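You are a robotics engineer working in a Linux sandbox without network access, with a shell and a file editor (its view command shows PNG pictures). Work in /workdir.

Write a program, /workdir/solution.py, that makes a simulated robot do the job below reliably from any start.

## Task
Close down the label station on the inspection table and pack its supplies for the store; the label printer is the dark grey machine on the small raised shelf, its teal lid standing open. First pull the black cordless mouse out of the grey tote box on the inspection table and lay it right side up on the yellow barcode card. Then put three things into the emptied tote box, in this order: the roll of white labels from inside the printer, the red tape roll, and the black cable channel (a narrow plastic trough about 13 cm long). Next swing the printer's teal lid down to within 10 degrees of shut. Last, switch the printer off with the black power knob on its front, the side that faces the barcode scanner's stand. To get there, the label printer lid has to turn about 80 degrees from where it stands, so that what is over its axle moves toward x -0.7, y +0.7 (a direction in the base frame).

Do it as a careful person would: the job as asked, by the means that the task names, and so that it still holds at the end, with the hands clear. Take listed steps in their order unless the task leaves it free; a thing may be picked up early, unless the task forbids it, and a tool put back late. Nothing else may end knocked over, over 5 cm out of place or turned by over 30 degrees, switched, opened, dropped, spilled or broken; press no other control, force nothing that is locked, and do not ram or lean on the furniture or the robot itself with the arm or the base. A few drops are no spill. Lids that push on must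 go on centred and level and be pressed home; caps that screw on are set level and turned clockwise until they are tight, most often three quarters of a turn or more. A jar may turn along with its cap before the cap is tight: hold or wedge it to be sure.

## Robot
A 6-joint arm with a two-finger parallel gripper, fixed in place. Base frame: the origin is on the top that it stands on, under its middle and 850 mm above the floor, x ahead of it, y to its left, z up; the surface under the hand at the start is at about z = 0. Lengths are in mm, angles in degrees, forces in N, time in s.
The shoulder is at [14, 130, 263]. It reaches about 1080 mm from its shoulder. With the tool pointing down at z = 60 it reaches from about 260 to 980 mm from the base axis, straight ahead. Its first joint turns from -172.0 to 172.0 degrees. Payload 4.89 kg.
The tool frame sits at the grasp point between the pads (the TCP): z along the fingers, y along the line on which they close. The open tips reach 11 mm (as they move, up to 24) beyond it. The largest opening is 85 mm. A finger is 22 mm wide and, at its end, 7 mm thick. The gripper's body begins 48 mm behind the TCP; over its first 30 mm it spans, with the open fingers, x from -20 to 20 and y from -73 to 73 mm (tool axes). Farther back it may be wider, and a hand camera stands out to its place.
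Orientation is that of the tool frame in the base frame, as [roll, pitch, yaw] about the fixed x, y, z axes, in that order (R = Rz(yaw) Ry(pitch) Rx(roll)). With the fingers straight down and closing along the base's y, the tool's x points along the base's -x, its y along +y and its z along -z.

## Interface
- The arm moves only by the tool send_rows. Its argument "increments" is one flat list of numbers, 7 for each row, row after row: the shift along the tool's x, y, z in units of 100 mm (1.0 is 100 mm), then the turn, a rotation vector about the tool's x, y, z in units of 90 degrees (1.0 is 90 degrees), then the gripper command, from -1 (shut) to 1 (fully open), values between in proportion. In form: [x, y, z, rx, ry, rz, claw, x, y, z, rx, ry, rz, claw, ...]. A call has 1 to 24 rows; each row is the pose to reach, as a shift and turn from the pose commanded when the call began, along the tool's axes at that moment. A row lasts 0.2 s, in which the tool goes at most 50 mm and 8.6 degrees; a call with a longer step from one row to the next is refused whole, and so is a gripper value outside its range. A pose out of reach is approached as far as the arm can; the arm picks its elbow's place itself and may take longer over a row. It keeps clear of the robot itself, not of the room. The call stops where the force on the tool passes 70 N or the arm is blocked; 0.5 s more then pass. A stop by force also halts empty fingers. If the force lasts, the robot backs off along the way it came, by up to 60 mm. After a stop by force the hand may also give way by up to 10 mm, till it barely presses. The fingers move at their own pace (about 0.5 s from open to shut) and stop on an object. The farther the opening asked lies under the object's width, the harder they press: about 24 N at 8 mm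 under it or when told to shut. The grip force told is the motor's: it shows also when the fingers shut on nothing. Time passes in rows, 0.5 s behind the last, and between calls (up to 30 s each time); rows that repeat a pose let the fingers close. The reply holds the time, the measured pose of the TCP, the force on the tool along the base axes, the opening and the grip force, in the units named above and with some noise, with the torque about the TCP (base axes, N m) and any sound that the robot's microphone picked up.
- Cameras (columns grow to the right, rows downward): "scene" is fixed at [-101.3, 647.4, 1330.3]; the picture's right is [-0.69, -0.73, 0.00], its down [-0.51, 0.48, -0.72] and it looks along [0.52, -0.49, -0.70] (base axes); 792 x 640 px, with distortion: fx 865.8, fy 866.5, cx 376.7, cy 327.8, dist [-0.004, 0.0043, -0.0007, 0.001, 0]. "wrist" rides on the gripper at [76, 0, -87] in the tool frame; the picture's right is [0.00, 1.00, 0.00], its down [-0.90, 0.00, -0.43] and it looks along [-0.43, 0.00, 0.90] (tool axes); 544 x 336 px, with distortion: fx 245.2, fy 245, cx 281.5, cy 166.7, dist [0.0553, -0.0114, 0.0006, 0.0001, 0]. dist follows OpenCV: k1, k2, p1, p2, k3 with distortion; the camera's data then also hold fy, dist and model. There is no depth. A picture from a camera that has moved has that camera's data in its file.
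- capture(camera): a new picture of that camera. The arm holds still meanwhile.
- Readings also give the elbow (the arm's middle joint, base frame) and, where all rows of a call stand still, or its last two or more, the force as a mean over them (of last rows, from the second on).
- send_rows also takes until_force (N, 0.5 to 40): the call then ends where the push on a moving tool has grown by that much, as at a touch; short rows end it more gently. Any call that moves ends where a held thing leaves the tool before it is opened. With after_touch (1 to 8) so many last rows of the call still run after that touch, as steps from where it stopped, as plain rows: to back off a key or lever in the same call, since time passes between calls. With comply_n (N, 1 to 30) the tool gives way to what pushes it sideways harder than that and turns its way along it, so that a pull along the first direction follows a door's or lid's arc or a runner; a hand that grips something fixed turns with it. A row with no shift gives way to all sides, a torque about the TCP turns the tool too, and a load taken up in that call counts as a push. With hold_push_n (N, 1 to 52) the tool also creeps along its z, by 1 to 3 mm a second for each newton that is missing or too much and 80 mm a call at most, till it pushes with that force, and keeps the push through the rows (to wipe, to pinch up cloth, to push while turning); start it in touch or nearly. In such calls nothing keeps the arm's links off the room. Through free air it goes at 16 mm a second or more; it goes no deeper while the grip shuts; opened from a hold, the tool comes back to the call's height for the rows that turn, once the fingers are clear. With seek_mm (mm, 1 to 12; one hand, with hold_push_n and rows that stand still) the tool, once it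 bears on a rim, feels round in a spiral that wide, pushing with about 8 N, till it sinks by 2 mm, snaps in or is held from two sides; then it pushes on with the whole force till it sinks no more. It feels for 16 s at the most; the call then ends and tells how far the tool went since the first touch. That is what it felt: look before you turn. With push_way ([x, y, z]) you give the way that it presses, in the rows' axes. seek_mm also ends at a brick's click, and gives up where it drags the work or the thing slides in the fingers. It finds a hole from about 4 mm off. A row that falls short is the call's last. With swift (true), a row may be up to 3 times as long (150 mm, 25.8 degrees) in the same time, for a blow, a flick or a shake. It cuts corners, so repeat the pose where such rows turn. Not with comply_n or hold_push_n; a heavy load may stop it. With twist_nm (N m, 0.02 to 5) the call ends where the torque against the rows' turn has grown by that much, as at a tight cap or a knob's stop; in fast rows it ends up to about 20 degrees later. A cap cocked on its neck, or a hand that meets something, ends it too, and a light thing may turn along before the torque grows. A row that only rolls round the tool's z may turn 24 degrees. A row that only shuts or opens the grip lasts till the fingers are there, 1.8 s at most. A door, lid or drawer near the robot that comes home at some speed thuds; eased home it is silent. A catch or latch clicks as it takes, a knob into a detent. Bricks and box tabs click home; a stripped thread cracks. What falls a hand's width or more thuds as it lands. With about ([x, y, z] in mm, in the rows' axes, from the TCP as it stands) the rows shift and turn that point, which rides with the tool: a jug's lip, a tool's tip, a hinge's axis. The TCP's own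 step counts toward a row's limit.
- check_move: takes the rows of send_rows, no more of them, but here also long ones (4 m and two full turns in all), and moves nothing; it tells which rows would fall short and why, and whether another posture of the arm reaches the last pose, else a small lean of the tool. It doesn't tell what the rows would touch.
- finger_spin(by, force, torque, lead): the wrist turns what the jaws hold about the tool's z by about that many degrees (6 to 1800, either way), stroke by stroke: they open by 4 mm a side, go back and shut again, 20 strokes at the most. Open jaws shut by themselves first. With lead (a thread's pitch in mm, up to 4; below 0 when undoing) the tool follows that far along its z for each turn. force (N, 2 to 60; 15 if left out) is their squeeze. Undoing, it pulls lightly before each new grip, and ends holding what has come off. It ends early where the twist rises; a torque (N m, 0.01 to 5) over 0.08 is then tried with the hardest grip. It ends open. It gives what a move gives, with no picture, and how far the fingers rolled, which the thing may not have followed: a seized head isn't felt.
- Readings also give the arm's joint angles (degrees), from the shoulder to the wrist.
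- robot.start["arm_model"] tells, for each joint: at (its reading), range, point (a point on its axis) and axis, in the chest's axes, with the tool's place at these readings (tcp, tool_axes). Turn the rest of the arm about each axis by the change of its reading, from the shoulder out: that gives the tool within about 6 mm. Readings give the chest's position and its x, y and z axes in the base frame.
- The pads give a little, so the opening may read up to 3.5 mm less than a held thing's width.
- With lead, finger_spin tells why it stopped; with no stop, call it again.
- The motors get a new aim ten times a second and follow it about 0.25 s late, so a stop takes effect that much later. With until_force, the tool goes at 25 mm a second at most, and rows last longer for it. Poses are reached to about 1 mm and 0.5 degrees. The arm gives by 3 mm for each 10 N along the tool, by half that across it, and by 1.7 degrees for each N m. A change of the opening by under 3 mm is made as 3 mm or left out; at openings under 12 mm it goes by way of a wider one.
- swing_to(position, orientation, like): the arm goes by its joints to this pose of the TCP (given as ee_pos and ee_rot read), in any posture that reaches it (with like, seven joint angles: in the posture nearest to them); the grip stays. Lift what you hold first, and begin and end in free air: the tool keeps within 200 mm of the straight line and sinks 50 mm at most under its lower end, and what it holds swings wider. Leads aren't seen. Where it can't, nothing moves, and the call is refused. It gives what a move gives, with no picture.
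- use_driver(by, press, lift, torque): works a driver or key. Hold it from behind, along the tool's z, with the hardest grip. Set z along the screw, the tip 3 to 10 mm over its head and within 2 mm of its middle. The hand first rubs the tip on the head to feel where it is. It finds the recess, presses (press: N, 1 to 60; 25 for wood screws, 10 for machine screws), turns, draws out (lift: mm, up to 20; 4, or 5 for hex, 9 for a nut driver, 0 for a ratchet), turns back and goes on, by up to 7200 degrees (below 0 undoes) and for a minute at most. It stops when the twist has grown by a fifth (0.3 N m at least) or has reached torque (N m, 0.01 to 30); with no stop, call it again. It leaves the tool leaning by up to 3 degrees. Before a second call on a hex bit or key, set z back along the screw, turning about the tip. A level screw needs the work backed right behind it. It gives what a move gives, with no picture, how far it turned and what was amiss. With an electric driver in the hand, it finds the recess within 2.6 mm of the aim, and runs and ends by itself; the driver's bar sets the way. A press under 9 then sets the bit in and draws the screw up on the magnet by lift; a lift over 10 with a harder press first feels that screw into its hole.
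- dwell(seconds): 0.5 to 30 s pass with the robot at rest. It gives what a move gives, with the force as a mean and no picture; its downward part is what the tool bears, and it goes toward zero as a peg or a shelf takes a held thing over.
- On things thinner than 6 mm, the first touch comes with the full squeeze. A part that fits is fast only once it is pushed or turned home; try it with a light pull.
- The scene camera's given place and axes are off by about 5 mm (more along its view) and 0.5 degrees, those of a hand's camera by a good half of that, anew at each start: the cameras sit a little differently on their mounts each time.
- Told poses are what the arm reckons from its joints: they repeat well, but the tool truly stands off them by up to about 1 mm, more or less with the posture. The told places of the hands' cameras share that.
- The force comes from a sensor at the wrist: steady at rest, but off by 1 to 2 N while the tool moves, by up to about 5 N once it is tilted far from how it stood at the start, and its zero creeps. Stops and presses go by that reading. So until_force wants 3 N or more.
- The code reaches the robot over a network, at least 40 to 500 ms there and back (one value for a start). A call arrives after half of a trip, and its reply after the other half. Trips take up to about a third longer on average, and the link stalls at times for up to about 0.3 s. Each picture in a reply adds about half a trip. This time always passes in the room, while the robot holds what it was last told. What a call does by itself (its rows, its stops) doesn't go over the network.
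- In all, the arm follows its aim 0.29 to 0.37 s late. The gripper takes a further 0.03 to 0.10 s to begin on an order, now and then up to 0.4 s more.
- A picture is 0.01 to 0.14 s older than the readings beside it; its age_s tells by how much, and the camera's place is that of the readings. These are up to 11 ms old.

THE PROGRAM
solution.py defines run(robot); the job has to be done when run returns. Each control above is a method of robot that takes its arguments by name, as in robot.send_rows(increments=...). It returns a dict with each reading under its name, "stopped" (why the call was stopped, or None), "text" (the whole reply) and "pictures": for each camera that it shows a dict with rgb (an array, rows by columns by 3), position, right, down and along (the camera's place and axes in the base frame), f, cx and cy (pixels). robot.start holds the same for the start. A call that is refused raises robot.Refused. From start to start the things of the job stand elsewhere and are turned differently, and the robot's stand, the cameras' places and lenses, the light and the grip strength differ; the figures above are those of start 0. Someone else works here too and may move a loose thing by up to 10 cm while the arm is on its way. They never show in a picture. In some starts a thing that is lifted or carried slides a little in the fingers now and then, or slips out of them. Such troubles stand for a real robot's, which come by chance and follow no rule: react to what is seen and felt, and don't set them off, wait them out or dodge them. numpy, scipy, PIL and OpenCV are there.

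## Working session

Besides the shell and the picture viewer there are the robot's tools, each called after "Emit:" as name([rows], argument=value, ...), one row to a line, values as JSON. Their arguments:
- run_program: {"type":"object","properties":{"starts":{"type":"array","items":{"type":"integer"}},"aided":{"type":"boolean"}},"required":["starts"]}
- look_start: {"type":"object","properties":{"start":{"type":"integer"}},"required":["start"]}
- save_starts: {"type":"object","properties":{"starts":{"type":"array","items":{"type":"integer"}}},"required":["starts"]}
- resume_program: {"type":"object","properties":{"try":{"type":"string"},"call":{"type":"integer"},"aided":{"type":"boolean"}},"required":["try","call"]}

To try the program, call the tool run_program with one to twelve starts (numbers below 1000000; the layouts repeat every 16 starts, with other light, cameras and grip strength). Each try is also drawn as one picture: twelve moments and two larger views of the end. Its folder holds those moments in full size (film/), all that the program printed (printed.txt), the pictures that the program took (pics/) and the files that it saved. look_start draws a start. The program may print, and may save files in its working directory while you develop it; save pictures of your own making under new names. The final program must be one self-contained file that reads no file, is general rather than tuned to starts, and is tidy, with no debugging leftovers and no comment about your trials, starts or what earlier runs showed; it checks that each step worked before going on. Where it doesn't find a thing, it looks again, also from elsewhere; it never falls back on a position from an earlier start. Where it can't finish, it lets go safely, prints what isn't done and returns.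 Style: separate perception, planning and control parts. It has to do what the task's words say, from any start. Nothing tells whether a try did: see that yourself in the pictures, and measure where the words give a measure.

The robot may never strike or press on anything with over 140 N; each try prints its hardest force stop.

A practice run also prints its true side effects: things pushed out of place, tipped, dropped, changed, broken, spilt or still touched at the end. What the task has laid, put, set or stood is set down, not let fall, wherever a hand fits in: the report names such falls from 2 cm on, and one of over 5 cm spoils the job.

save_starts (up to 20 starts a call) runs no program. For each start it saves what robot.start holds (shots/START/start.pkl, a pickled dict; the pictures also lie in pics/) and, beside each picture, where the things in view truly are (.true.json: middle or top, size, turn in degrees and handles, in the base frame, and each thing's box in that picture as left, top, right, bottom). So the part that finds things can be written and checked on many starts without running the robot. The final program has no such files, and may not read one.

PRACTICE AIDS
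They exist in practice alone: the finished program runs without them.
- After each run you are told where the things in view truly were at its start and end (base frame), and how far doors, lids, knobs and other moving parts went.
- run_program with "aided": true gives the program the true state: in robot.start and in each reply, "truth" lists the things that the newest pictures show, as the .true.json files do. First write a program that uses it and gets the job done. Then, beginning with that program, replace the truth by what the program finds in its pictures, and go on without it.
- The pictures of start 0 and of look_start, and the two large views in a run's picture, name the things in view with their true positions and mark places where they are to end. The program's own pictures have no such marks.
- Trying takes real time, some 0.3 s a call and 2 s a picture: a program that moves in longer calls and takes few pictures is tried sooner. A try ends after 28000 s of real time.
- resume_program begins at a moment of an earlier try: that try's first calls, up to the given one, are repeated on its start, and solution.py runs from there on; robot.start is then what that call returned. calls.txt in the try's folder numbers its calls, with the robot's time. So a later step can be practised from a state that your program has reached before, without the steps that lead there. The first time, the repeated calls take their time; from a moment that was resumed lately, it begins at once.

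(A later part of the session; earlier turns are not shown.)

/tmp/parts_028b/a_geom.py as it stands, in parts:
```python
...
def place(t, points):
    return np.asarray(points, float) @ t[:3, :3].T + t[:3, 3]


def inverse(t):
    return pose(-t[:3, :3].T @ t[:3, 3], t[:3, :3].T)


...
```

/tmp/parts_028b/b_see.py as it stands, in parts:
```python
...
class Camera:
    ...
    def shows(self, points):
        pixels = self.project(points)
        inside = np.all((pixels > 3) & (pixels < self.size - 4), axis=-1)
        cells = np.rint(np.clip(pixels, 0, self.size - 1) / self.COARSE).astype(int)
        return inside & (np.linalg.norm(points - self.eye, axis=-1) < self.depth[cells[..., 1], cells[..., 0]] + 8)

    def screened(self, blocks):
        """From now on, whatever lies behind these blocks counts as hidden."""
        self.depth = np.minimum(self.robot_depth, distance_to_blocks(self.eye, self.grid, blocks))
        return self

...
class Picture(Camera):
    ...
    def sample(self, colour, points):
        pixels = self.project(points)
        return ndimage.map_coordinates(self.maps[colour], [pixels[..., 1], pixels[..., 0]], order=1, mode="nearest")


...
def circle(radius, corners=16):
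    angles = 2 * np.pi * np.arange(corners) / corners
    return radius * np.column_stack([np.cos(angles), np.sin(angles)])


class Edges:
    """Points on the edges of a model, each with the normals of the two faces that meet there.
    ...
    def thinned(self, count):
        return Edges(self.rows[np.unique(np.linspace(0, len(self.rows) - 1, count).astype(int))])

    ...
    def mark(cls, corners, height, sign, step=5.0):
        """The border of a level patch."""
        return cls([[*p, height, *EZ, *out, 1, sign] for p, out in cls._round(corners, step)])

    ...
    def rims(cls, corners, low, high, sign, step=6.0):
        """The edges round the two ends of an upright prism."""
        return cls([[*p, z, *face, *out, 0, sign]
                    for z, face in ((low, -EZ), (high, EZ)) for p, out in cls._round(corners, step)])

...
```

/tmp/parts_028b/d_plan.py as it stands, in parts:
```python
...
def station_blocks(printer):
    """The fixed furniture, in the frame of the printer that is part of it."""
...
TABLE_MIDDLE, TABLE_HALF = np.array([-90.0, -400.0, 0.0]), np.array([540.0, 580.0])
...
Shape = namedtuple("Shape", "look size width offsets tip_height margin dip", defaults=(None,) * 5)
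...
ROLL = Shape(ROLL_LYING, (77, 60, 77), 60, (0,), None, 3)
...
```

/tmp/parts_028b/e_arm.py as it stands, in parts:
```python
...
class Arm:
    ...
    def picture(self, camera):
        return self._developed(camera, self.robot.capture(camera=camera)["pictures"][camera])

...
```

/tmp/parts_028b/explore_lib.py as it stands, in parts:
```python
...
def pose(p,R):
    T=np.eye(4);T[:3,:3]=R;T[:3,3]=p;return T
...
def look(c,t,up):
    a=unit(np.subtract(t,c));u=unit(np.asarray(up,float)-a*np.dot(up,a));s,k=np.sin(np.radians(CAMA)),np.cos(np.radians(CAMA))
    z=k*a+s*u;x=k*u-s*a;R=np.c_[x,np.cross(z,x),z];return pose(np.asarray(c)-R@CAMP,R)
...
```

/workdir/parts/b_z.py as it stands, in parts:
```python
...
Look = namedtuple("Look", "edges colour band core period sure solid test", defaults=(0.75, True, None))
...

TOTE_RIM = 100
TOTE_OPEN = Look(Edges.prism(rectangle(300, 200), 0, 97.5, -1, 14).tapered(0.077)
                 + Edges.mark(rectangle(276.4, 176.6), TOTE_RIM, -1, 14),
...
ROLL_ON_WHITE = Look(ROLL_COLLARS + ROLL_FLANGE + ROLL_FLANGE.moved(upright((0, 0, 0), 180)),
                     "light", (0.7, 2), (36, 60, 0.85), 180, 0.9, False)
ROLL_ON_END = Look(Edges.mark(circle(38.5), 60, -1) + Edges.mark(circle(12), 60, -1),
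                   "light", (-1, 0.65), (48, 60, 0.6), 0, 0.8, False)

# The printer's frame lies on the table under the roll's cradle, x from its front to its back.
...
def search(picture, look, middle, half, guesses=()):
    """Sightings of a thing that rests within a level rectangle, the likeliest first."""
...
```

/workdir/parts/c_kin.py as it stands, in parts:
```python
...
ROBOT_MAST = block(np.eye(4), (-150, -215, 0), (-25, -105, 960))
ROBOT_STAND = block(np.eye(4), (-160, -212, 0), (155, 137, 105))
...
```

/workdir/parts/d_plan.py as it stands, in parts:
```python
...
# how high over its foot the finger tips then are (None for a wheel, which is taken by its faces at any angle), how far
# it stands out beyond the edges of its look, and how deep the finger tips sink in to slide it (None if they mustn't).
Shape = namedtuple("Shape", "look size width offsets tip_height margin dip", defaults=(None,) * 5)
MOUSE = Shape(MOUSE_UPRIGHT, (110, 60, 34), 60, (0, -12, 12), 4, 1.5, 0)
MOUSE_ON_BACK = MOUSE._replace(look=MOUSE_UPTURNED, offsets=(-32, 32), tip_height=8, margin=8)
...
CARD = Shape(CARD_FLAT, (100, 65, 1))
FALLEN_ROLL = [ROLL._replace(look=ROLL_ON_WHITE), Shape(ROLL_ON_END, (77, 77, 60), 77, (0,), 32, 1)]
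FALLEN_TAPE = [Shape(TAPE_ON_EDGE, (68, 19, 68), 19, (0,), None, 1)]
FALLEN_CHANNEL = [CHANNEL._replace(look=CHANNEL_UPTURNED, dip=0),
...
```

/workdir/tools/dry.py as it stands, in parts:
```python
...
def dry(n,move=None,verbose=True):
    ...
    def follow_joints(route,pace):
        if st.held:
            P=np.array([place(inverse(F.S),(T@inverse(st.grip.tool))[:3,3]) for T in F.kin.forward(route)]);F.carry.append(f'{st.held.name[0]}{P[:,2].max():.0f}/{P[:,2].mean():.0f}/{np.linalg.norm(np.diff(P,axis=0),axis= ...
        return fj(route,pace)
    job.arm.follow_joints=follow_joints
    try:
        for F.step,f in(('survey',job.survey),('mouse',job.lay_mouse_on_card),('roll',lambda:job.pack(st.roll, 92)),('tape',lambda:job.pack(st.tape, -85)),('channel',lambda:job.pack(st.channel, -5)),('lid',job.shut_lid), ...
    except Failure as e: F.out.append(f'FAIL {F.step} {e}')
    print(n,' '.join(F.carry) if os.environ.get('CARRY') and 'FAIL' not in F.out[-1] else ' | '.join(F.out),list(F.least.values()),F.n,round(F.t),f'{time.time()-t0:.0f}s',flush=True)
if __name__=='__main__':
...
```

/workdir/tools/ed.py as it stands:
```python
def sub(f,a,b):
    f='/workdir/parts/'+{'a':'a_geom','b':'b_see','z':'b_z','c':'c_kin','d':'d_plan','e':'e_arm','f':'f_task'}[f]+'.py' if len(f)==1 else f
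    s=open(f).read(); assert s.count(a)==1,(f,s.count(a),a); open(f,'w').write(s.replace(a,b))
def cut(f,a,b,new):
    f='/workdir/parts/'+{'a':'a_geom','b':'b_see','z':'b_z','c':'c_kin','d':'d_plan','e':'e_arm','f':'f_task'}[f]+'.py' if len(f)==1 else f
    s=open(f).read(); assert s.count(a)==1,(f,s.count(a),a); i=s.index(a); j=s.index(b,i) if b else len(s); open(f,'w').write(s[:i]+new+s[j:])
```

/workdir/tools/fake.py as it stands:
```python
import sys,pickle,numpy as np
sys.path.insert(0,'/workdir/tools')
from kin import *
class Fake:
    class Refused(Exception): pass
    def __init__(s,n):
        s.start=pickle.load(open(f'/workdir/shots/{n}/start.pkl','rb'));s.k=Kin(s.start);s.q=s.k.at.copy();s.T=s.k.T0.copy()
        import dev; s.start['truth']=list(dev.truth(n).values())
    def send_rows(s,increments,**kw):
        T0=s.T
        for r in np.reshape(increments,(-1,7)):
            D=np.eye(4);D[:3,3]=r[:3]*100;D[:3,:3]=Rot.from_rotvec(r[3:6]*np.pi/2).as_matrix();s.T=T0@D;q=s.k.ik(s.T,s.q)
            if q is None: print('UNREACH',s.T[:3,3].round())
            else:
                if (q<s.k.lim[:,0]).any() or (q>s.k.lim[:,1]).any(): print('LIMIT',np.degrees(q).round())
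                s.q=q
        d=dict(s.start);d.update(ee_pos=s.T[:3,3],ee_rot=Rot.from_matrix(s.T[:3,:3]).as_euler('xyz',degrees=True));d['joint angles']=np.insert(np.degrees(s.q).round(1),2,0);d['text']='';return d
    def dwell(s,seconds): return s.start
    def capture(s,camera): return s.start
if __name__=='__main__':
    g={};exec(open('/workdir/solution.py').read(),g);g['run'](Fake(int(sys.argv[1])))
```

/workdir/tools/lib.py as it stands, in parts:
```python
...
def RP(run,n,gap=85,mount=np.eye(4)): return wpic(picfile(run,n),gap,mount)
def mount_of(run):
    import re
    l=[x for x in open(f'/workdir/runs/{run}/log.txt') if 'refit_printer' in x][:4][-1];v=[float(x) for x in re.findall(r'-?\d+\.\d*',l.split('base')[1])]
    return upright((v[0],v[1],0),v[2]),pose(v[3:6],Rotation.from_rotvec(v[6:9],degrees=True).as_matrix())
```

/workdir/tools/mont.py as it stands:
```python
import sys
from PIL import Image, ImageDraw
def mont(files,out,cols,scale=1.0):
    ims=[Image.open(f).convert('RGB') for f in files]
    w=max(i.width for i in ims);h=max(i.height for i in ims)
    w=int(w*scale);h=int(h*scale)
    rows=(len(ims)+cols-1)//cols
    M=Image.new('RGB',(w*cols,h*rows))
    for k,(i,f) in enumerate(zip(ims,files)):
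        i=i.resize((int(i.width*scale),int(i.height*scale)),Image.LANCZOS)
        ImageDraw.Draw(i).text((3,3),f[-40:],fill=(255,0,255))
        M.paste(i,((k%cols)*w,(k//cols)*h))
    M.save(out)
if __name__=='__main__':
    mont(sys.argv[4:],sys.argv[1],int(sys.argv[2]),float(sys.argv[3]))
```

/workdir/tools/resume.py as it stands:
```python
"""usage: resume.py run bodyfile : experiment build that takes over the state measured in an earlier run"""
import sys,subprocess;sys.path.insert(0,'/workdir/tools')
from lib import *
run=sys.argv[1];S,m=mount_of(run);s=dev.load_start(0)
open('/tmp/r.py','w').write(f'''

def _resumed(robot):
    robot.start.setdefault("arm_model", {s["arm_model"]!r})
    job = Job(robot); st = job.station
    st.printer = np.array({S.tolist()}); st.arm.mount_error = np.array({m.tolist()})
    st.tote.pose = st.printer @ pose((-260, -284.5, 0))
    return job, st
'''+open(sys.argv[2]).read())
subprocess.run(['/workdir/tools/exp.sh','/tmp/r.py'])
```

```bash
cd /workdir && cat tools/multi.py; python tools/multi.py 3 1 030_start113:115 030_start113:128 030_start113:151 030_start113:97 030_start113:100; grep -n "" runs/030_start113/log.txt | sed -n 40,90p | cut -c1-170
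```

```text
import sys;sys.path.insert(0,'/workdir/tools')
from lib import picfile
from mont import mont
import re
def first(run,after,k=0):
    return [int(l[1:l.index(']')]) for l in open(f'/workdir/runs/{run}/log.txt') if 'picture wrist' in l and int(l[1:l.index(']')])>=after][k]
L=[a.split(':') for a in sys.argv[3:]]
mont([picfile(r,first(r,int(n))) for r,n in L],'/workdir/view/a.png',int(sys.argv[1]),float(sys.argv[2]))
40:[19] clutter 0 0.0s
41:[19] plan_pick mouse tilt 10 cost 1.7 (-260.9,-283.1,27.7|-90,t10) False 0.7s
42:[20] _send t=58 n=3  (-260.7,-282.8,162.7|-90,t10) err=0.3 F=[0.1, 0.2, 0.5] gap=81.9   0.0s
43:[21] _send t=64 n=24 {'until_force': 8} (-261.0,-283.5,27.8|-90,t10) err=0.4 F=[-0.2, 0.1, 0.3] gap=81.9   0.0s
44:[22] _send t=66 n=3  (-260.9,-283.4,28.0|-90,t10) err=0.2 F=[-0.2, 0.2, 0.5] gap=60.0   0.0s
45:[23] _send t=68 n=8  (-261.2,-283.0,61.1|-90,t10) err=0.5 F=[-0.1, -0.1, -0.9] gap=60.0   0.0s
46:[24] _send t=71 n=8  (-259.6,-283.4,162.9|-90,t10) err=1.3 F=[0.2, 0.6, -0.8] gap=60.0   0.0s
47:[25] _send t=75 n=14  (-206.3,-556.1,238.3|-92,t38) err=1.4 F=[1.1, 0.0, 0.3] gap=60.0   0.0s
48:[26] picture wrist eye (-159.0,-608.0,328.6|167,t32) 0.0s
49:[26] sightings barcode card (-157.9,-608.8,0.0|72,t0)1.00/1.0 (-157.9,-608.8,0.0|72,t0)1.00/1.0 (-145.5,-616.3,-0.0|49,t0)0.43/1.0 0.1s
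50:[26] sightings red tape roll  0.0s
51:[26] clutter 22 0.0s
52:[27] _send t=78 n=10  (-157.3,-607.4,159.8|-107,t10) err=0.3 F=[-0.3, -0.3, -0.5] gap=60.0   0.0s
53:[28] picture wrist eye (-173.5,-665.6,257.2|163,t16) 0.0s
54:[28] still_there barcode card True q=(0.0, np.float64(0.0), array([0., 0.])) 0.0s
55:[29] DROP mouse at (-157.3,-607.3,90.6|-107,t10)
56:[31] _send t=86 n=3  (-157.2,-607.0,79.6|-108,t10) err=0.0 F=[0.1, 0.7, 0.5] gap=0.0   0.0s
57:[32] _send t=88 n=3  (-157.2,-607.0,79.5|-108,t10) err=0.1 F=[0.0, 0.7, 0.7] gap=72.0   0.0s
58:[32] SLIP mouse at (-157.2,-607.0,79.5|-108,t10)
59:[33] _send t=90 n=6  (-164.0,-567.3,221.8|-83,t21) err=0.7 F=[-0.3, 1.0, 0.9] gap=72.0   0.0s
60:[34] picture wrist eye (-157.9,-606.9,329.1|-173,t4) 0.0s
61:[34] sightings mouse (-164.8,-609.5,0.0|76,t0)1.00/1.0 (-174.8,-353.8,4.0|170,t0)1.00/0.2 (-155.3,-569.5,0.0|76,t0)0.14/1.0#1 0.1s
62:[34] sightings red tape roll  0.0s
63:[34] plan_pick mouse tilt 0 cost 1.0 (-164.8,-609.5,22.1|-104,t0) False 2.6s
64:[35] _send t=95 n=3  (-164.0,-567.3,221.7|-83,t21) err=0.1 F=[-0.4, 1.0, 0.8] gap=81.9   0.0s
65:[35] plan_pick mouse tilt 0 cost 1.0 (-164.8,-609.5,22.1|-104,t0) False 2.3s
66:[36] _send t=100 n=7  (-164.1,-610.2,157.4|-104,t0) err=1.1 F=[-0.4, 0.3, 0.1] gap=81.9   0.0s
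67:[37] picture wrist eye (-180.7,-684.5,243.4|166,t25) 0.0s
68:[37] sightings mouse (-164.8,-609.3,0.0|76,t0)1.00/1.0 (-164.8,-609.3,-0.0|76,t0)1.00/1.0 (-156.2,-575.5,-0.0|76,t0)0.12/1.0#1 0.1s
69:[37] clutter 61 0.0s
70:[37] plan_pick mouse tilt 0 cost 0.6 (-164.8,-609.3,22.1|-104,t0) False 1.5s
71:[38] _send t=103 n=3  (-165.0,-609.3,157.6|-104,t0) err=0.6 F=[-0.5, 0.0, 0.2] gap=81.9   0.0s
72:[39] _send t=110 n=24 {'until_force': 8} (-165.2,-609.1,21.3|-104,t0) err=0.9 F=[-0.2, -0.2, 0.0] gap=81.9   0.0s
73:[40] _send t=111 n=3  (-165.1,-609.1,21.5|-104,t0) err=0.2 F=[-0.1, -0.2, 0.1] gap=60.0   0.0s
74:[41] _send t=114 n=8  (-164.8,-609.3,55.7|-104,t0) err=0.1 F=[-0.1, -0.1, -1.1] gap=60.0   0.0s
75:[42] _send t=116 n=8  (-164.9,-609.3,157.4|-104,t0) err=0.4 F=[-0.3, 0.0, -1.0] gap=60.0   0.0s
76:[43] _send t=120 n=12  (-218.2,-557.6,246.8|-77,t34) err=0.2 F=[1.2, 0.0, -0.1] gap=60.0   0.0s
77:[44] picture wrist eye (-158.3,-609.0,329.5|-173,t35) 0.0s
78:[44] sightings barcode card (-160.3,-609.2,0.0|74,t0)1.00/1.0 (-160.3,-609.2,0.0|74,t0)1.00/1.0 (-148.3,-614.7,-0.0|53,t0)0.46/1.0 0.2s
79:[44] sightings red tape roll  0.0s
80:[44] clutter 7 0.0s
81:[45] _send t=124 n=12  (-159.7,-609.2,158.0|-106,t0) err=0.6 F=[-0.2, 0.0, -1.1] gap=60.0   0.0s
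82:[46] picture wrist eye (-178.9,-683.1,243.6|164,t26) 0.0s
83:[46] still_there barcode card True q=(1.0, np.float64(0.23), array([0.6, 0.2])) 0.0s
84:[47] _send t=130 n=22 {'until_force': 8} (-160.2,-608.8,36.9|-106,t0) err=0.4 F=[-0.3, -0.1, -1.3] gap=60.0   0.0s
85:[48] _send t=133 n=22 {'until_force': 5} (-159.5,-609.0,21.7|-106,t0) err=26.7 F=[-1.0, -0.4, 2.4] gap=60.0 stopped in row 10: the force on the tool changed by as much
86:[49] _send t=135 n=3  (-159.5,-609.0,21.7|-106,t0) err=0.0 F=[-0.2, -0.3, 0.1] gap=72.0   0.0s
87:[50] _send t=138 n=12  (-161.1,-608.4,76.9|-106,t0) err=1.1 F=[0.0, -0.3, 0.0] gap=72.0   0.0s
88:[51] _send t=140 n=6  (-160.3,-608.5,157.6|-106,t0) err=0.8 F=[-0.2, -0.2, -0.4] gap=72.0   0.0s
89:[51] set_down True 0.3s
90:[52] _send t=143 n=7  (-166.4,-570.6,223.9|-83,t22) err=1.1 F=[-0.1, 0.8, 0.5] gap=72.0   0.0s
```

View /workdir/view/a.png

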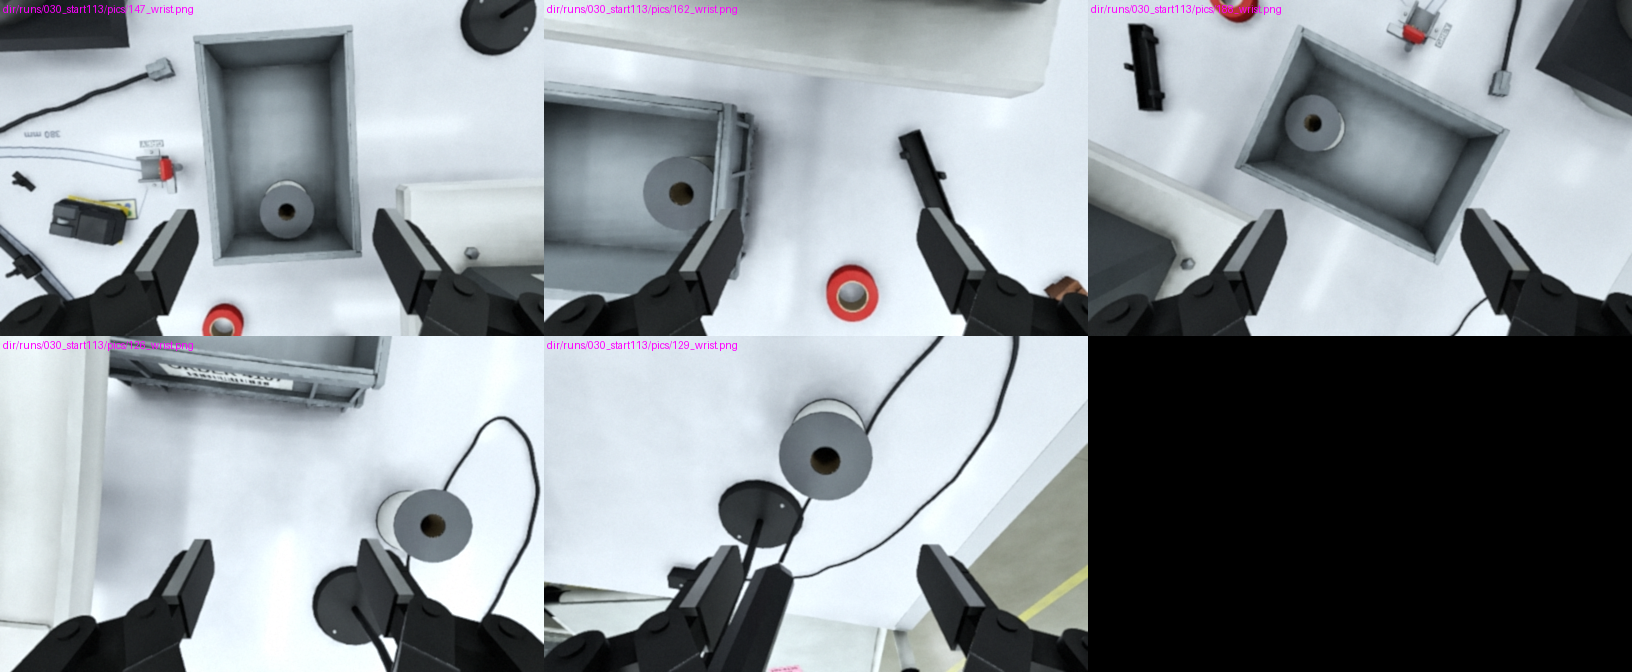

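```bash
cd /workdir && python - <<'E'
import sys;sys.path.insert(0,'tools')
from ed import *
sub('z','''TOTE_RIM = 100
''','''def has_plain_face(picture, roll):
    """Whether an even grey lies all round the hub of a roll that stands on end."""
    probes = place(roll, [(*p, 60) for radius in (18, 25, 32) for p in circle(radius)])
    greys = picture.sample("light", probes[picture.shows(probes)])
    return len(greys) > 30 and 0.28 < np.median(greys) < 0.7 and np.mean(abs(greys / np.median(greys) - 1) < 0.1) > 0.9


TOTE_RIM = 100
''')
sub('z','''ROLL_ON_END = Look(Edges.mark(circle(38.5), 60, -1) + Edges.mark(circle(12), 60, -1),
                   "light", (-1, 0.65), (48, 60, 0.6), 0, 0.8, False)
''','''ROLL_HUB = Look(Edges.mark(circle(12), 60, -1), "light", (-1, 0.3), (12, 60, 0.7), 0, 0.85, test=has_plain_face)
ROLL_ON_END = Look(Edges.mark(circle(38.5), 60, -1) + ROLL_HUB.edges, "light", (-1, 0.65), (48, 60, 0.6), 0, 0.8, False)
''')
sub('d','''FALLEN_ROLL = [ROLL._replace(look=ROLL_ON_WHITE), Shape(ROLL_ON_END, (77, 77, 60), 77, (0,), 32, 1)]
''','''ROLL_STANDING = Shape(ROLL_ON_END, (77, 77, 60), 77, (0,), 32, 1)
FALLEN_ROLL = [ROLL._replace(look=ROLL_ON_WHITE), ROLL_STANDING, ROLL_STANDING._replace(look=ROLL_HUB)]
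''')
E
cat > /tmp/hub.py <<'E'
import sys;sys.path.insert(0,'/workdir/tools')
from lib import *
import time
run='030_start113';P,M=mount_of(run)
import multi_first
E
grep -n "load_balls\|shape.look.edges\|\.look\.edges" parts/*.py | cut -c1-170
```

```text
parts/d_plan.py:82:def load_balls(shape, grip):
parts/d_plan.py:83:    points = shape.look.edges.thinned(48).point
parts/d_plan.py:204:    points = place(where, shape.look.edges.point)
parts/d_plan.py:221:    edges = place(where, shape.look.edges.thinned(32).point)
parts/f_task.py:61:        load = load_balls(self.held.shape, self.grip) if self.held else NO_LOAD
parts/f_task.py:467:        planner = Planner(self.arm.kin, self.station.blocks(thing), release_opening(shape), load_balls(shape, grip))
```

```bash
cd /workdir && python - <<'E'
import sys;sys.path.insert(0,'tools')
from ed import *
sub('d','''# it stands out beyond the edges of its look, and how deep the finger tips sink in to slide it (None if they mustn't).
Shape = namedtuple("Shape", "look size width offsets tip_height margin dip", defaults=(None,) * 5)
''','''# it stands out beyond its edges, how deep the finger tips sink in to slide it (None if they mustn't), and the edges of
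# its whole body, if its look has only some of them.
Shape = namedtuple("Shape", "look size width offsets tip_height margin dip body", defaults=(None,) * 6)
''')
sub('d','''ROLL_STANDING = Shape(ROLL_ON_END, (77, 77, 60), 77, (0,), 32, 1)
''','''ROLL_STANDING = Shape(ROLL_ON_END, (77, 77, 60), 77, (0,), 32, 1, body=Edges.rims(circle(38.5), 2, 60, 1))
''')
sub('d','''    points = shape.look.edges.thinned(48).point
''','''    points = (shape.body or shape.look.edges).thinned(48).point
''')
E
cat > /tmp/hub.py <<'E'
import sys;sys.path.insert(0,'/workdir/tools')
from lib import *
import time,re
def wrist_calls(run):
    return [int(l[1:l.index(']')]) for l in open(f'/workdir/runs/{run}/log.txt') if 'picture wrist' in l]
for run in sys.argv[1:]:
    P,M=mount_of(run);out=[];t0=time.time();cs=wrist_calls(run)
    for n in cs:
        try: p=RP(run,n,mount=M)
        except Exception as e: continue
        p.screened(station_blocks(P)+[ROBOT_MAST,ROBOT_STAND])
        f=search(p,ROLL_HUB,P@pose(TABLE_MIDDLE),TABLE_HALF)
        f=[s for s in f if s.quality>0.7 and s.share>0.2]
        if f: out.append(f"{n}:"+",".join(f"({place(inverse(P),s.pose[:3,3])[0]:.0f},{place(inverse(P),s.pose[:3,3])[1]:.0f}){s.quality:.2f}/{s.share:.1f}" for s in f[:2]))
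    print(run,len(cs),f'{time.time()-t0:.0f}s',' '.join(out),flush=True)
E
python /tmp/hub.py 030_start113 028_start141 028_start142 028_start143 028_start144 028_start145 028_start146 028_start147
```

```text
030_start113 63 3s 97:(-498,-66)1.00/1.0
028_start141 34 2s 
028_start142 33 1s 
028_start143 32 1s 
028_start144 30 1s 
028_start145 31 1s 
028_start146 30 1s 
028_start147 33 1s 
```

```bash
cd /workdir && cat > /tmp/hub2.py <<'E'
import sys;sys.path.insert(0,'/workdir/tools')
from lib import *
run='030_start113';P,M=mount_of(run)
for n in (97,100,115,128,151):
    p=RP(run,n,mount=M);p.screened(station_blocks(P))
    for z in (0,4):
        f=search(p,ROLL_HUB._replace(test=None),P@pose(TABLE_MIDDLE+(0,0,z)),TABLE_HALF)
        for s in f[:5]:
            probes = place(s.pose, [(*q, 60) for radius in (18, 25, 32) for q in circle(radius)])
            g=p.sample('light',probes[p.shows(probes)])
            print(n,z,place(inverse(P),s.pose[:3,3]).round(),round(s.quality,2),round(s.share,2),len(g),np.percentile(g,[0,10,50,90,100]).round(2) if len(g) else '')
E
python /tmp/hub2.py
```

```text
97 0 [-498.  -66.    0.] 1.0 1.0 48 [0.44 0.45 0.47 0.5  0.51]
97 0 [-164. -186.    0.] 0.47 0.69 29 [0.12 0.26 0.48 0.67 0.76]
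97 0 [-251.   -9.    0.] 0.28 0.62 32 [0.23 0.33 0.95 0.96 0.97]
97 0 [-400.   11.    0.] 0.18 1.0 48 [0.1  0.2  0.28 0.99 1.01]
97 0 [-607.  -93.    0.] 0.0 0.44 24 [0.2  0.38 0.98 0.99 0.99]
97 4 [-496.  -66.    4.] 1.0 1.0 48 [0.44 0.45 0.47 0.5  0.52]
97 4 [-167. -185.    4.] 0.36 0.75 29 [0.12 0.26 0.47 0.68 0.76]
97 4 [-244.   71.    4.] 0.34 0.56 14 [0.21 0.22 0.98 0.98 0.99]
97 4 [-405.    5.    4.] 0.17 1.0 47 [0.09 0.19 0.26 0.98 0.99]
97 4 [-603. -100.    4.] 0.0 0.44 24 [0.23 0.43 0.98 0.99 0.99]
100 0 [-496.  -65.    0.] 1.0 1.0 48 [0.42 0.44 0.5  0.53 0.54]
100 0 [-370.  123.    0.] 1.0 0.56 24 [0.22 0.82 0.96 1.   1.01]
100 0 [-456.  -19.    0.] 0.27 1.0 48 [0.09 0.16 0.26 0.94 0.98]
100 0 [-428.   -9.    0.] 0.15 1.0 48 [0.09 0.16 0.23 0.96 0.97]
100 0 [-462.   32.    0.] 0.0 0.19 23 [0.13 0.17 0.24 0.53 1.01]
100 4 [-496.  -66.    4.] 1.0 1.0 48 [0.42 0.44 0.5  0.53 0.54]
100 4 [-373.  118.    4.] 1.0 0.56 24 [0.22 0.83 0.96 1.   1.01]
100 4 [-460.  -21.    4.] 0.32 1.0 48 [0.1  0.15 0.26 0.93 1.02]
100 4 [-430.  -13.    4.] 0.14 1.0 48 [0.11 0.16 0.24 0.96 0.97]
100 4 [-450.   21.    4.] 0.0 0.38 30 [0.16 0.19 0.23 0.26 0.26]
115 0 [-168. -284.    0.] 1.0 1.0 48 [0.33 0.38 0.48 0.52 0.53]
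115 0 [-239. -660.   -0.] 0.6 1.0 42 [0.2  0.9  0.99 1.   1.  ]
115 0 [-112. -653.    0.] 0.57 1.0 46 [0.12 0.17 0.63 0.98 1.  ]
115 0 [-411.  -23.   -0.] 0.24 1.0 48 [0.11 0.16 0.25 0.96 0.97]
115 0 [-390.   -7.   -0.] 0.2 1.0 48 [0.1  0.15 0.25 0.97 0.98]
115 4 [-169. -284.    4.] 1.0 1.0 48 [0.33 0.38 0.48 0.52 0.53]
115 4 [-110. -655.    4.] 0.47 1.0 46 [0.12 0.19 0.66 0.98 1.  ]
115 4 [-400.  -22.    4.] 0.24 1.0 48 [0.11 0.14 0.26 0.96 0.98]
115 4 [-236. -654.    4.] 0.21 1.0 42 [0.4  0.96 0.99 1.   1.  ]
115 4 [-119. -291.    4.] 0.08 1.0 48 [0.14 0.2  0.42 0.79 0.89]
128 0 [-172. -286.    0.] 1.0 1.0 48 [0.37 0.42 0.47 0.5  0.51]
128 0 [  71. -200.    0.] 0.35 1.0 48 [0.03 0.17 0.87 0.93 0.96]
128 0 [ 102. -239.   -0.] 0.33 1.0 45 [0.1  0.14 0.81 0.98 0.99]
128 0 [-113. -189.   -0.] 0.11 1.0 48 [0.17 0.32 0.68 0.81 0.85]
128 0 [-151. -251.   -0.] 0.11 1.0 48 [0.05 0.32 0.44 0.68 0.73]
128 4 [-170. -285.    4.] 1.0 1.0 48 [0.37 0.42 0.47 0.5  0.54]
128 4 [ 102. -239.    4.] 0.39 1.0 45 [0.09 0.14 0.83 0.98 0.99]
128 4 [  70. -200.    4.] 0.38 1.0 48 [0.03 0.17 0.87 0.93 0.96]
128 4 [-112. -202.    4.] 0.37 1.0 48 [0.22 0.3  0.54 0.76 0.79]
128 4 [ 104. -262.    4.] 0.2 0.62 33 [0.04 0.14 0.91 0.98 1.  ]
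151 0 [-169. -284.    0.] 1.0 1.0 48 [0.35 0.39 0.5  0.54 0.54]
151 0 [  95. -287.   -0.] 0.82 1.0 48 [0.01 0.08 0.96 0.99 1.  ]
151 0 [  49. -205.    0.] 0.65 1.0 48 [0.01 0.05 0.88 0.95 0.97]
151 0 [  81. -261.    0.] 0.59 1.0 48 [0.01 0.03 0.22 0.97 0.99]
151 0 [ -19. -375.    0.] 0.19 1.0 33 [0.21 0.44 0.82 0.95 0.96]
151 4 [-170. -284.    4.] 1.0 1.0 48 [0.35 0.39 0.5  0.54 0.54]
151 4 [  61. -233.    4.] 0.73 1.0 48 [0.   0.06 0.21 0.97 0.98]
151 4 [  46. -206.    4.] 0.64 1.0 48 [0.01 0.05 0.88 0.95 0.97]
151 4 [  90. -287.    4.] 0.47 1.0 48 [0.01 0.09 0.96 0.99 1.  ]
151 4 [ -25. -378.    4.] 0.2 0.81 31 [0.22 0.43 0.82 0.95 0.96]
```

```bash
cd /workdir && python - <<'E'
import sys;sys.path.insert(0,'tools')
from ed import *
sub('z','''    return len(greys) > 30 and 0.28 < np.median(greys) < 0.7 and np.mean(abs(greys / np.median(greys) - 1) < 0.1) > 0.9
''','''    return len(greys) > 30 and np.mean((greys > 0.28) & (greys < 0.66)) > 0.95
''')
sub('z','"""Whether an even grey lies','"""Whether a mid grey lies')
E
python /tmp/hub.py $(cd runs; ls -d 030_start* 028_start* 024_start*)
```

```text
024_start128 30 1s 
024_start129 30 1s 
024_start130 29 1s 
024_start131 29 1s 
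024_start132 45 2s 
024_start133 36 1s 
024_start134 29 1s 
024_start135 30 1s 
024_start136 29 1s 
024_start137 31 1s 
024_start138 39 2s 
024_start139 34 1s 
028_start140 66 3s 
028_start141 34 1s 
028_start142 33 1s 
028_start143 32 1s 
028_start144 30 1s 
028_start145 31 1s 
028_start146 30 1s 
028_start147 33 1s 
028_start148 31 1s 
028_start149 38 2s 
028_start150 34 1s 
028_start151 31 1s 
030_start100 60 3s 
030_start101 37 2s 
030_start102 41 2s 
030_start103 61 3s 
030_start104 39 2s 
030_start105 60 3s 
030_start106 35 1s 
030_start108 56 2s 
030_start109 79 4s 
030_start110 35 2s 
030_start113 63 3s 97:(-498,-66)1.00/1.0 100:(-496,-65)1.00/1.0 115:(-168,-284)1.00/1.0 117:(-170,-284)1.00/1.0 124:(-173,-281)1.00/1.0 128:(-172,-286)1.00/1.0 151:(-169,-284)1.00/1.0 153:(-169,-284)1.00/1.0 155:(-169,-284)1.00/1.0 172:(-169,-284)1.00/1.0 189:(-169,-284)1.00/1.0 191:(-168,-284)1.00/1.0 215:(-169,-283)1.00/1.0
030_start114 63 3s 
```

```bash
cd /workdir && grep -n "hold_push" runs/0[23]*/log.txt | grep -i "stop" | cut -c1-420; echo; grep -c "hold_push" runs/0[23]*/log.txt | grep -v ":0" | tr '\n' ' '
```

```text
runs/023_start117/log.txt:380:[181] _send t=1168 n=6 {'hold_push_n': 5, 'push_way': [-0.0017453283658983086, -0.00174532570761188, 0.9999969538288952]} (-165.2,-643.2,58.9|177,t0) err=27.4 F=[0.0, 0.5, 0.0] gap=0.0 stopped in row 3: the force on the tool passed its limit at 70 N (the readi  0.0s
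runs/030_start108/log.txt:306:[185] _send t=590 n=7 {'hold_push_n': 5, 'push_way': [-0.0, -1.224646799147353e-16, 1.0]} (-301.5,-284.6,27.9|150,t0) err=4.5 F=[-0.1, 0.1, 0.6] gap=0.0 stopped in row 7: the force on the tool passed its limit at 70 N (the readi  0.0s

runs/020_start48/log.txt:1 runs/020_start51/log.txt:1 runs/020_start54/log.txt:1 runs/021_start100/log.txt:2 runs/021_start103/log.txt:2 runs/021_start106/log.txt:1 runs/021_start108/log.txt:3 runs/021_start109/log.txt:1 runs/021_start114/log.txt:3 runs/023_start117/log.txt:5 runs/023_start120/log.txt:2 runs/023_start123/log.txt:1 runs/024_start138/log.txt:2 runs/027_start130/log.txt:1 runs/029_start140/log.txt:1 runs/030_start100/log.txt:3 runs/030_start104/log.txt:1 runs/030_start105/log.txt:1 runs/030_start108/log.txt:1 runs/030_start109/log.txt:5 runs/030_start114/log.txt:3 
```

```bash
cd /workdir && sed -n 296,312p runs/030_start108/log.txt | cut -c1-260; echo; sed -n 372,384p runs/023_start117/log.txt | cut -c1-260; grep -h "^ *185 \|^185" runs/030_start108/calls.txt | cut -c1-600; grep -h "hold_push" runs/0[23]*/log.txt | sed 's/{.*}//' | cut -c1-130 | awk '{print $1,$4,$5,$6,$7,$8,$9}' | head -50
```

```text
[180] sightings tote box (-259.3,-284.5,0.0|0,t0)0.96/0.9 (-259.3,-284.5,0.0|0,t0)0.96/0.9 (-254.8,-294.2,0.0|175,t0)0.72/0.9 1.0s
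[180] sightings cable channel (182.2,-188.9,0.0|75,t0)1.00/0.5 (182.2,-188.9,-0.0|75,t0)1.00/0.5 (173.1,-223.8,0.0|76,t0)0.57/0.5 0.3s
[180] sightings label roll (-160.1,-281.7,4.0|-180,t0)1.00/1.0 (-160.1,-281.7,4.0|0,t0)1.00/1.0 (-159.8,-281.7,4.0|-180,t0)1.00/1.0#1 1.5s
[180] sightings red tape roll (-327.0,-285.0,4.0|-1,t0)1.00/1.0 (-327.0,-285.0,4.0|-1,t0)1.00/1.0 (-327.0,-285.0,4.0|-11,t0)1.00/1.0 0.1s
[180] plan_pick red tape roll tilt 10 cost 2.4 (-325.9,-286.1,25.5|135,t10) False 0.9s
[180] clutter 0 0.0s
[181] _send t=576 n=3  (-240.0,-319.7,310.8|122,t22) err=0.1 F=[-1.0, -0.9, -0.3] gap=0.0   0.0s
[182] _send t=578 n=8  (-326.9,-285.2,153.0|150,t0) err=0.2 F=[0.0, -0.3, -1.3] gap=0.0   0.0s
[183] _send t=584 n=18 {'until_force': 8} (-326.9,-284.9,53.0|150,t0) err=0.2 F=[-0.3, 0.2, -0.4] gap=0.0   0.0s
[184] _send t=587 n=18 {'until_force': 4} (-327.0,-284.8,27.9|150,t0) err=7.9 F=[-0.8, -0.6, 0.7] gap=0.0 stopped in row 15: the force on the tool changed by as much as was asked; t  0.0s
[185] _send t=590 n=7 {'hold_push_n': 5, 'push_way': [-0.0, -1.224646799147353e-16, 1.0]} (-301.5,-284.6,27.9|150,t0) err=4.5 F=[-0.1, 0.1, 0.6] gap=0.0 stopped in row 7: the force on the tool passed its limit at 70 N (the readi  0.0s
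[186] _send t=593 n=14  (-302.0,-285.1,153.1|150,t0) err=0.7 F=[0.0, -0.2, -1.0] gap=0.0   0.0s
[186] slide_out red tape roll True 0.3s
[187] _send t=596 n=6  (-270.2,-309.7,225.6|142,t22) err=0.8 F=[-1.3, -0.3, 0.1] gap=0.0   0.0s
[188] picture wrist eye (-301.2,-283.8,334.9|52,t4) 0.0s
[188] sightings red tape roll (-306.7,-280.7,4.0|-1,t0)1.00/1.0 (-306.7,-280.7,4.0|-0,t0)1.00/1.0 (-306.7,-280.6,4.0|-38,t0)1.00/1.0 0.1s
[188] sightings cable channel (-404.4,-217.0,-0.0|90,t0)0.88/0.3 (-404.8,-258.3,0.0|88,t0)0.43/0.5 (-405.8,-313.2,0.0|94,t0)0.42/0.4 0.2s

[176] sightings red tape roll  0.0s
[176] sightings cable channel (-123.2,-748.6,0.0|47,t0)0.28/1.0 (-208.5,-809.1,0.0|45,t0)0.21/1.0 (-96.1,-722.9,0.0|48,t0)0.19/1.0 0.1s
[176] plan_pick mouse tilt -32 cost 14.1 (-150.4,-677.5,29.1|-63,t32) False 18.1s
[176] clutter 127 0.0s
[177] _send t=1156 n=3  (-128.4,-630.9,219.1|-158,t22) err=0.1 F=[0.0, -0.4, -0.2] gap=0.0   0.0s
[178] _send t=1159 n=7  (-167.0,-643.7,163.8|177,t0) err=0.5 F=[0.5, 0.1, 0.0] gap=0.0   0.0s
[179] _send t=1164 n=18 {'until_force': 8} (-167.2,-644.4,63.8|176,t0) err=0.3 F=[-0.1, 0.9, 0.4] gap=0.0   0.0s
[180] _send t=1166 n=9 {'until_force': 4} (-167.2,-644.8,59.0|176,t0) err=11.0 F=[-0.2, 0.4, 0.9] gap=0.0 stopped in row 5: the force on the tool changed by as much as was asked; th  0.0s
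[181] _send t=1168 n=6 {'hold_push_n': 5, 'push_way': [-0.0017453283658983086, -0.00174532570761188, 0.9999969538288952]} (-165.2,-643.2,58.9|177,t0) err=27.4 F=[0.0, 0.5, 0.0] gap=0.0 stopped in row 3: the force on the tool passed its limit at 70 N (the readi
[182] _send t=1171 n=12  (-165.2,-642.8,164.2|177,t0) err=0.4 F=[0.3, 0.4, -0.4] gap=0.0   0.0s
[182] slide_out mouse True 0.5s
[183] _send t=1174 n=7  (-126.3,-629.8,219.3|-158,t22) err=0.2 F=[-0.4, -0.8, -0.4] gap=0.0   0.0s
[184] picture wrist eye (-165.5,-642.9,330.2|112,t4) 0.0s
185 589.5 s send_rows
[113] n=7 (190.4,-119.1,33.7|106,t24) err=2.3 F=[1.2, 0.4, 4.7]
[114] n=11 (-22.3,-267.3,30.9|-178,t24) err=6.0 F=[-0.9, -0.4, 1.7]
[38] n=6 (-206.7,-286.0,61.9|-124,t0) err=1.1 F=[0.8, -1.7, 4.8]
[156] n=6 (-263.6,-259.0,38.3|-64,t0) err=1.0 F=[-2.8, -2.7, 4.7]
[165] n=6 (-269.0,-288.3,38.4|-63,t0) err=0.7 F=[2.2, 1.5, 7.4]
[152] n=11 (-326.2,-325.7,43.9|-91,t0) err=0.2 F=[0.0, -1.8, 4.4]
[161] n=11 (-309.4,-278.1,44.0|-99,t0) err=0.3 F=[0.7, -2.0, 3.9]
[131] n=11 (-280.8,-318.0,45.7|118,t0) err=0.5 F=[-0.1, 2.2, 5.0]
[144] n=19 (-17.9,-266.0,47.2|20,t42) err=1.1 F=[0.2, 0.7, 6.0]
[169] n=6 (0.6,-276.7,48.0|-139,t0) err=0.7 F=[-0.7, 2.7, 7.2]
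[190] n=6 (-16.7,-296.3,48.0|132,t1) err=0.4 F=[2.0, 0.4, 4.3]
[142] n=19 (181.8,-185.5,34.8|82,t42) err=0.9 F=[-2.0, 2.6, 6.8]
[61] n=6 (-288.4,-283.8,61.8|-60,t0) err=0.7 F=[-0.9, 2.0, 6.2]
[177] n=6 (-277.1,-242.9,43.7|101,t0) err=1.1 F=[0.3, -2.1, 4.2]
[186] n=11 (-273.5,-260.9,43.9|101,t13) err=0.8 F=[1.3, -2.8, 3.4]
[28] n=6 (-298.7,-284.2,61.9|-58,t0) err=0.3 F=[0.3, 1.5, 3.3]
[84] n=6 (-140.6,-619.7,58.8|175,t0) err=0.9 F=[-2.1, 1.2, 6.4]
[113] n=6 (-122.0,-601.8,59.1|175,t0) err=0.4 F=[-1.3, 0.7, 2.7]
[181] n=6 (-165.2,-643.2,58.9|177,t0) err=27.4 F=[0.0, 0.5, 0.0]
[210] n=6 (-144.2,-623.4,58.9|177,t0) err=0.8 F=[-2.0, 0.9, 6.1]
[108] n=7 (-149.4,-572.7,58.4|132,t0) err=1.1 F=[-1.3, 2.6, 7.6]
[142] n=6 (-134.1,-547.3,59.3|133,t0) err=0.5 F=[-0.1, 0.4, 4.0]
[71] n=6 (-212.1,-605.1,59.0|-151,t0) err=0.9 F=[-0.4, -0.7, 5.6]
[29] n=6 (-213.5,-287.9,62.3|-94,t0) err=0.7 F=[1.6, -0.5, 5.0]
[129] n=15 (-5.5,-363.0,39.2|-176,t12) err=1.1 F=[-0.5, 1.8, 5.9]
[113] n=6 (-13.7,-490.8,60.7|-129,t24) err=1.1 F=[-3.2, 0.2, 5.7]
[9] n=24 (10.5,-294.1,33.5|-158,t54) err=0.8 F=[2.2, -1.3, 5.0]
[162] n=6 (-345.6,-259.6,71.1|-64,t0) err=0.6 F=[-1.9, -0.6, 6.9]
[171] n=6 (-350.1,-290.4,62.6|-154,t0) err=0.8 F=[0.8, 1.7, 5.1]
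[215] n=11 (-317.9,-331.6,44.2|-180,t12) err=16.8 F=[-0.7, 1.6, 2.1]
[120] n=6 (-333.1,-264.3,27.7|-120,t24) err=1.0 F=[-1.8, 2.5, 5.2]
[46] n=11 (-91.3,-476.0,58.6|-64,t0) err=0.4 F=[1.5, 0.3, 3.1]
[185] n=7 (-301.5,-284.6,27.9|150,t0) err=4.5 F=[-0.1, 0.1, 0.6]
[65] n=11 (-207.3,-296.5,88.0|-165,t0) err=0.8 F=[1.4, -1.7, 5.4]
[110] n=7 (-250.2,-286.0,89.3|-76,t0) err=1.5 F=[-0.6, -0.9, 3.2]
[119] n=6 (-205.0,-286.6,61.9|-142,t0) err=1.2 F=[2.1, -0.1, 5.6]
[288] n=6 (-287.4,-269.9,43.4|48,t1) err=0.8 F=[1.8, -1.4, 6.2]
[297] n=6 (-277.6,-294.4,37.9|77,t1) err=4.4 F=[0.7, 1.7, 6.4]
[37] n=11 (-202.2,-287.1,62.2|3,t1) err=1.5 F=[1.4, -1.7, 4.7]
[46] n=6 (-231.0,-287.5,62.0|-117,t0) err=0.4 F=[0.0, -1.5, 2.8]
[203] n=11 (-24.9,-383.6,25.3|164,t12) err=0.9 F=[1.4, 2.9, 5.3]
```

```bash
cd /workdir && grep -n "DROP\|SLIP\|sightings label roll" runs/030_start114/log.txt | cut -c1-200 | tail -32; tail -3 runs/030_start114/printed.txt
```

```text
45:[23] DROP mouse at (-139.2,-410.0,195.9|-54,t24)
48:[26] SLIP mouse at (-172.7,-365.4,182.7|-66,t19)
207:[123] DROP label roll at (-179.6,-142.7,477.3|8,t50)
210:[126] SLIP label roll at (-186.1,-177.9,478.1|8,t41)
213:[128] sightings label roll (-353.2,-216.5,4.0|-17,t0)0.42/0.8#2 (-606.8,-190.6,0.0|121,t0)0.38/0.8 (-394.1,15.9,0.0|17,t0)0.43/0.5#2 2.5s
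215:[129] sightings label roll (6.8,-525.8,0.0|81,t0)0.68/0.8#1 (44.1,-916.2,-0.0|36,t0)0.55/0.8#2 (-277.5,-463.7,-0.0|54,t0)0.49/0.7#2 8.4s
218:[131] sightings label roll (-12.2,-250.0,-0.0|12,t0)0.48/1.0#2 (-9.3,-184.2,-0.0|167,t0)0.47/0.7#1 (249.6,-446.5,0.0|41,t0)0.45/0.9#1 3.5s
221:[133] sightings label roll (55.8,-641.3,-0.0|-4,t0)0.61/0.8#1 (224.1,-481.0,-0.0|45,t0)0.59/0.9#1 (-221.3,-428.8,0.0|152,t0)0.49/0.8#1 3.6s
225:[136] sightings label roll (-190.2,-173.8,0.0|-0,t0)0.37/0.7#1 (-190.2,-174.4,0.0|1,t0)0.36/0.7#1 (106.3,-277.5,0.0|4,t0)0.34/0.7#1 2.4s
228:[138] sightings label roll (172.9,-258.4,0.0|-12,t0)0.46/0.7#1 (173.2,-258.8,0.0|168,t0)0.32/0.7#1 (183.4,-224.0,0.0|106,t0)0.31/0.8#2 2.9s
231:[140] sightings label roll (27.1,-523.3,-0.0|-5,t0)0.56/1.0#2 (-5.6,-600.7,0.0|14,t0)0.55/0.9#1 (-35.5,-508.7,-0.0|96,t0)0.55/0.7#1 3.4s
234:[142] sightings label roll (-237.4,-487.6,0.0|-7,t0)0.46/0.7#2 (-243.9,-745.6,-0.0|131,t0)0.37/1.0 (-263.0,-547.8,-0.0|108,t0)0.35/1.0#1 2.7s
237:[144] sightings label roll (-17.5,-597.3,0.0|31,t0)0.86/0.5#1 (-92.8,-744.8,0.0|31,t0)0.59/0.8#1 (-134.0,-782.1,-0.0|29,t0)0.51/1.0#1 4.6s
240:[146] sightings label roll (-206.6,-740.4,0.0|49,t0)0.63/1.0#1 (-260.3,-808.3,-0.0|22,t0)0.56/0.7#2 (-54.8,-702.9,-0.0|36,t0)0.52/1.0#1 4.1s
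243:[148] sightings label roll (-428.9,0.2,-0.0|27,t0)0.46/0.7#2 (-418.4,29.7,-0.0|-0,t0)0.40/0.8#2 (-544.9,-70.6,-0.0|86,t0)0.32/1.0#1 2.9s
246:[150] sightings label roll (-192.3,-153.8,-0.0|36,t0)0.88/0.3#1 (-251.2,-412.7,-0.0|145,t0)0.51/0.5#1 (-376.7,-348.1,4.0|14,t0)0.29/0.6#2 2.5s
249:[152] sightings label roll (386.4,92.5,-0.0|-5,t0)0.91/0.5#2 (-503.4,68.9,-0.0|138,t0)1.00/0.4#1 (-494.3,60.1,-0.0|136,t0)1.00/0.4#1 3.7s
253:[155] sightings label roll (289.9,-8.0,0.0|54,t0)0.12/0.5 (294.9,-2.3,-0.0|51,t0)0.11/0.6#1 (220.2,85.1,-0.0|96,t0)0.10/0.5#1 1.5s
257:[158] sightings label roll (43.7,-628.0,-0.0|128,t0)0.46/0.7#1 (238.1,-692.9,-0.0|109,t0)0.45/0.9#1 (99.5,-601.6,0.0|47,t0)0.40/0.8#1 3.5s
282:[173] SLIP red tape roll at (-35.3,-244.8,55.5|135,t20)
317:[193] DROP red tape roll at (-99.0,-281.4,167.6|89,t9)
320:[196] SLIP red tape roll at (-105.9,-279.9,168.3|96,t9)
383:[235] DROP cable channel at (163.1,-241.2,159.8|-177,t0)
386:[238] SLIP cable channel at (163.1,-240.6,159.7|-177,t0)
slip cable channel
mouse ok; roll FAILED the label roll was not found; tape ok; channel ok
[] calls 256 wall 2611 cpu 170
```

```bash
cd /workdir && grep -n "hint" parts/*.py tools/devlog.py tools/stress.py tools/resume.py tools/dry.py tools/fake.py | cut -c1-180; grep -n "missed_before\|fetch" tools/*.py parts/ex*.py | cut -c1-160
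```

```text
parts/f_task.py:11:        self.pose = self.hint = None
parts/f_task.py:22:    def take_hint(self):
parts/f_task.py:23:        hint, self.hint = self.hint, None
parts/f_task.py:24:        return hint
parts/f_task.py:81:            thing.hint, thing.has_fallen = self.level_at(self.arm.tool[:3, 3]), True
parts/f_task.py:176:        """Notes a thing's place if the picture shows it beyond doubt, or else as a hint if it may be there."""
parts/f_task.py:182:                thing.pose, thing.hint = upright(s.pose[:3, 3], before + turned), None
parts/f_task.py:186:            thing.hint = found[0].pose
parts/f_task.py:203:        yield thing.take_hint()
parts/f_task.py:209:        """Looks down on each place that has not been looked at, and follows any hint that this gives."""
parts/f_task.py:219:                where = thing.take_hint()
```

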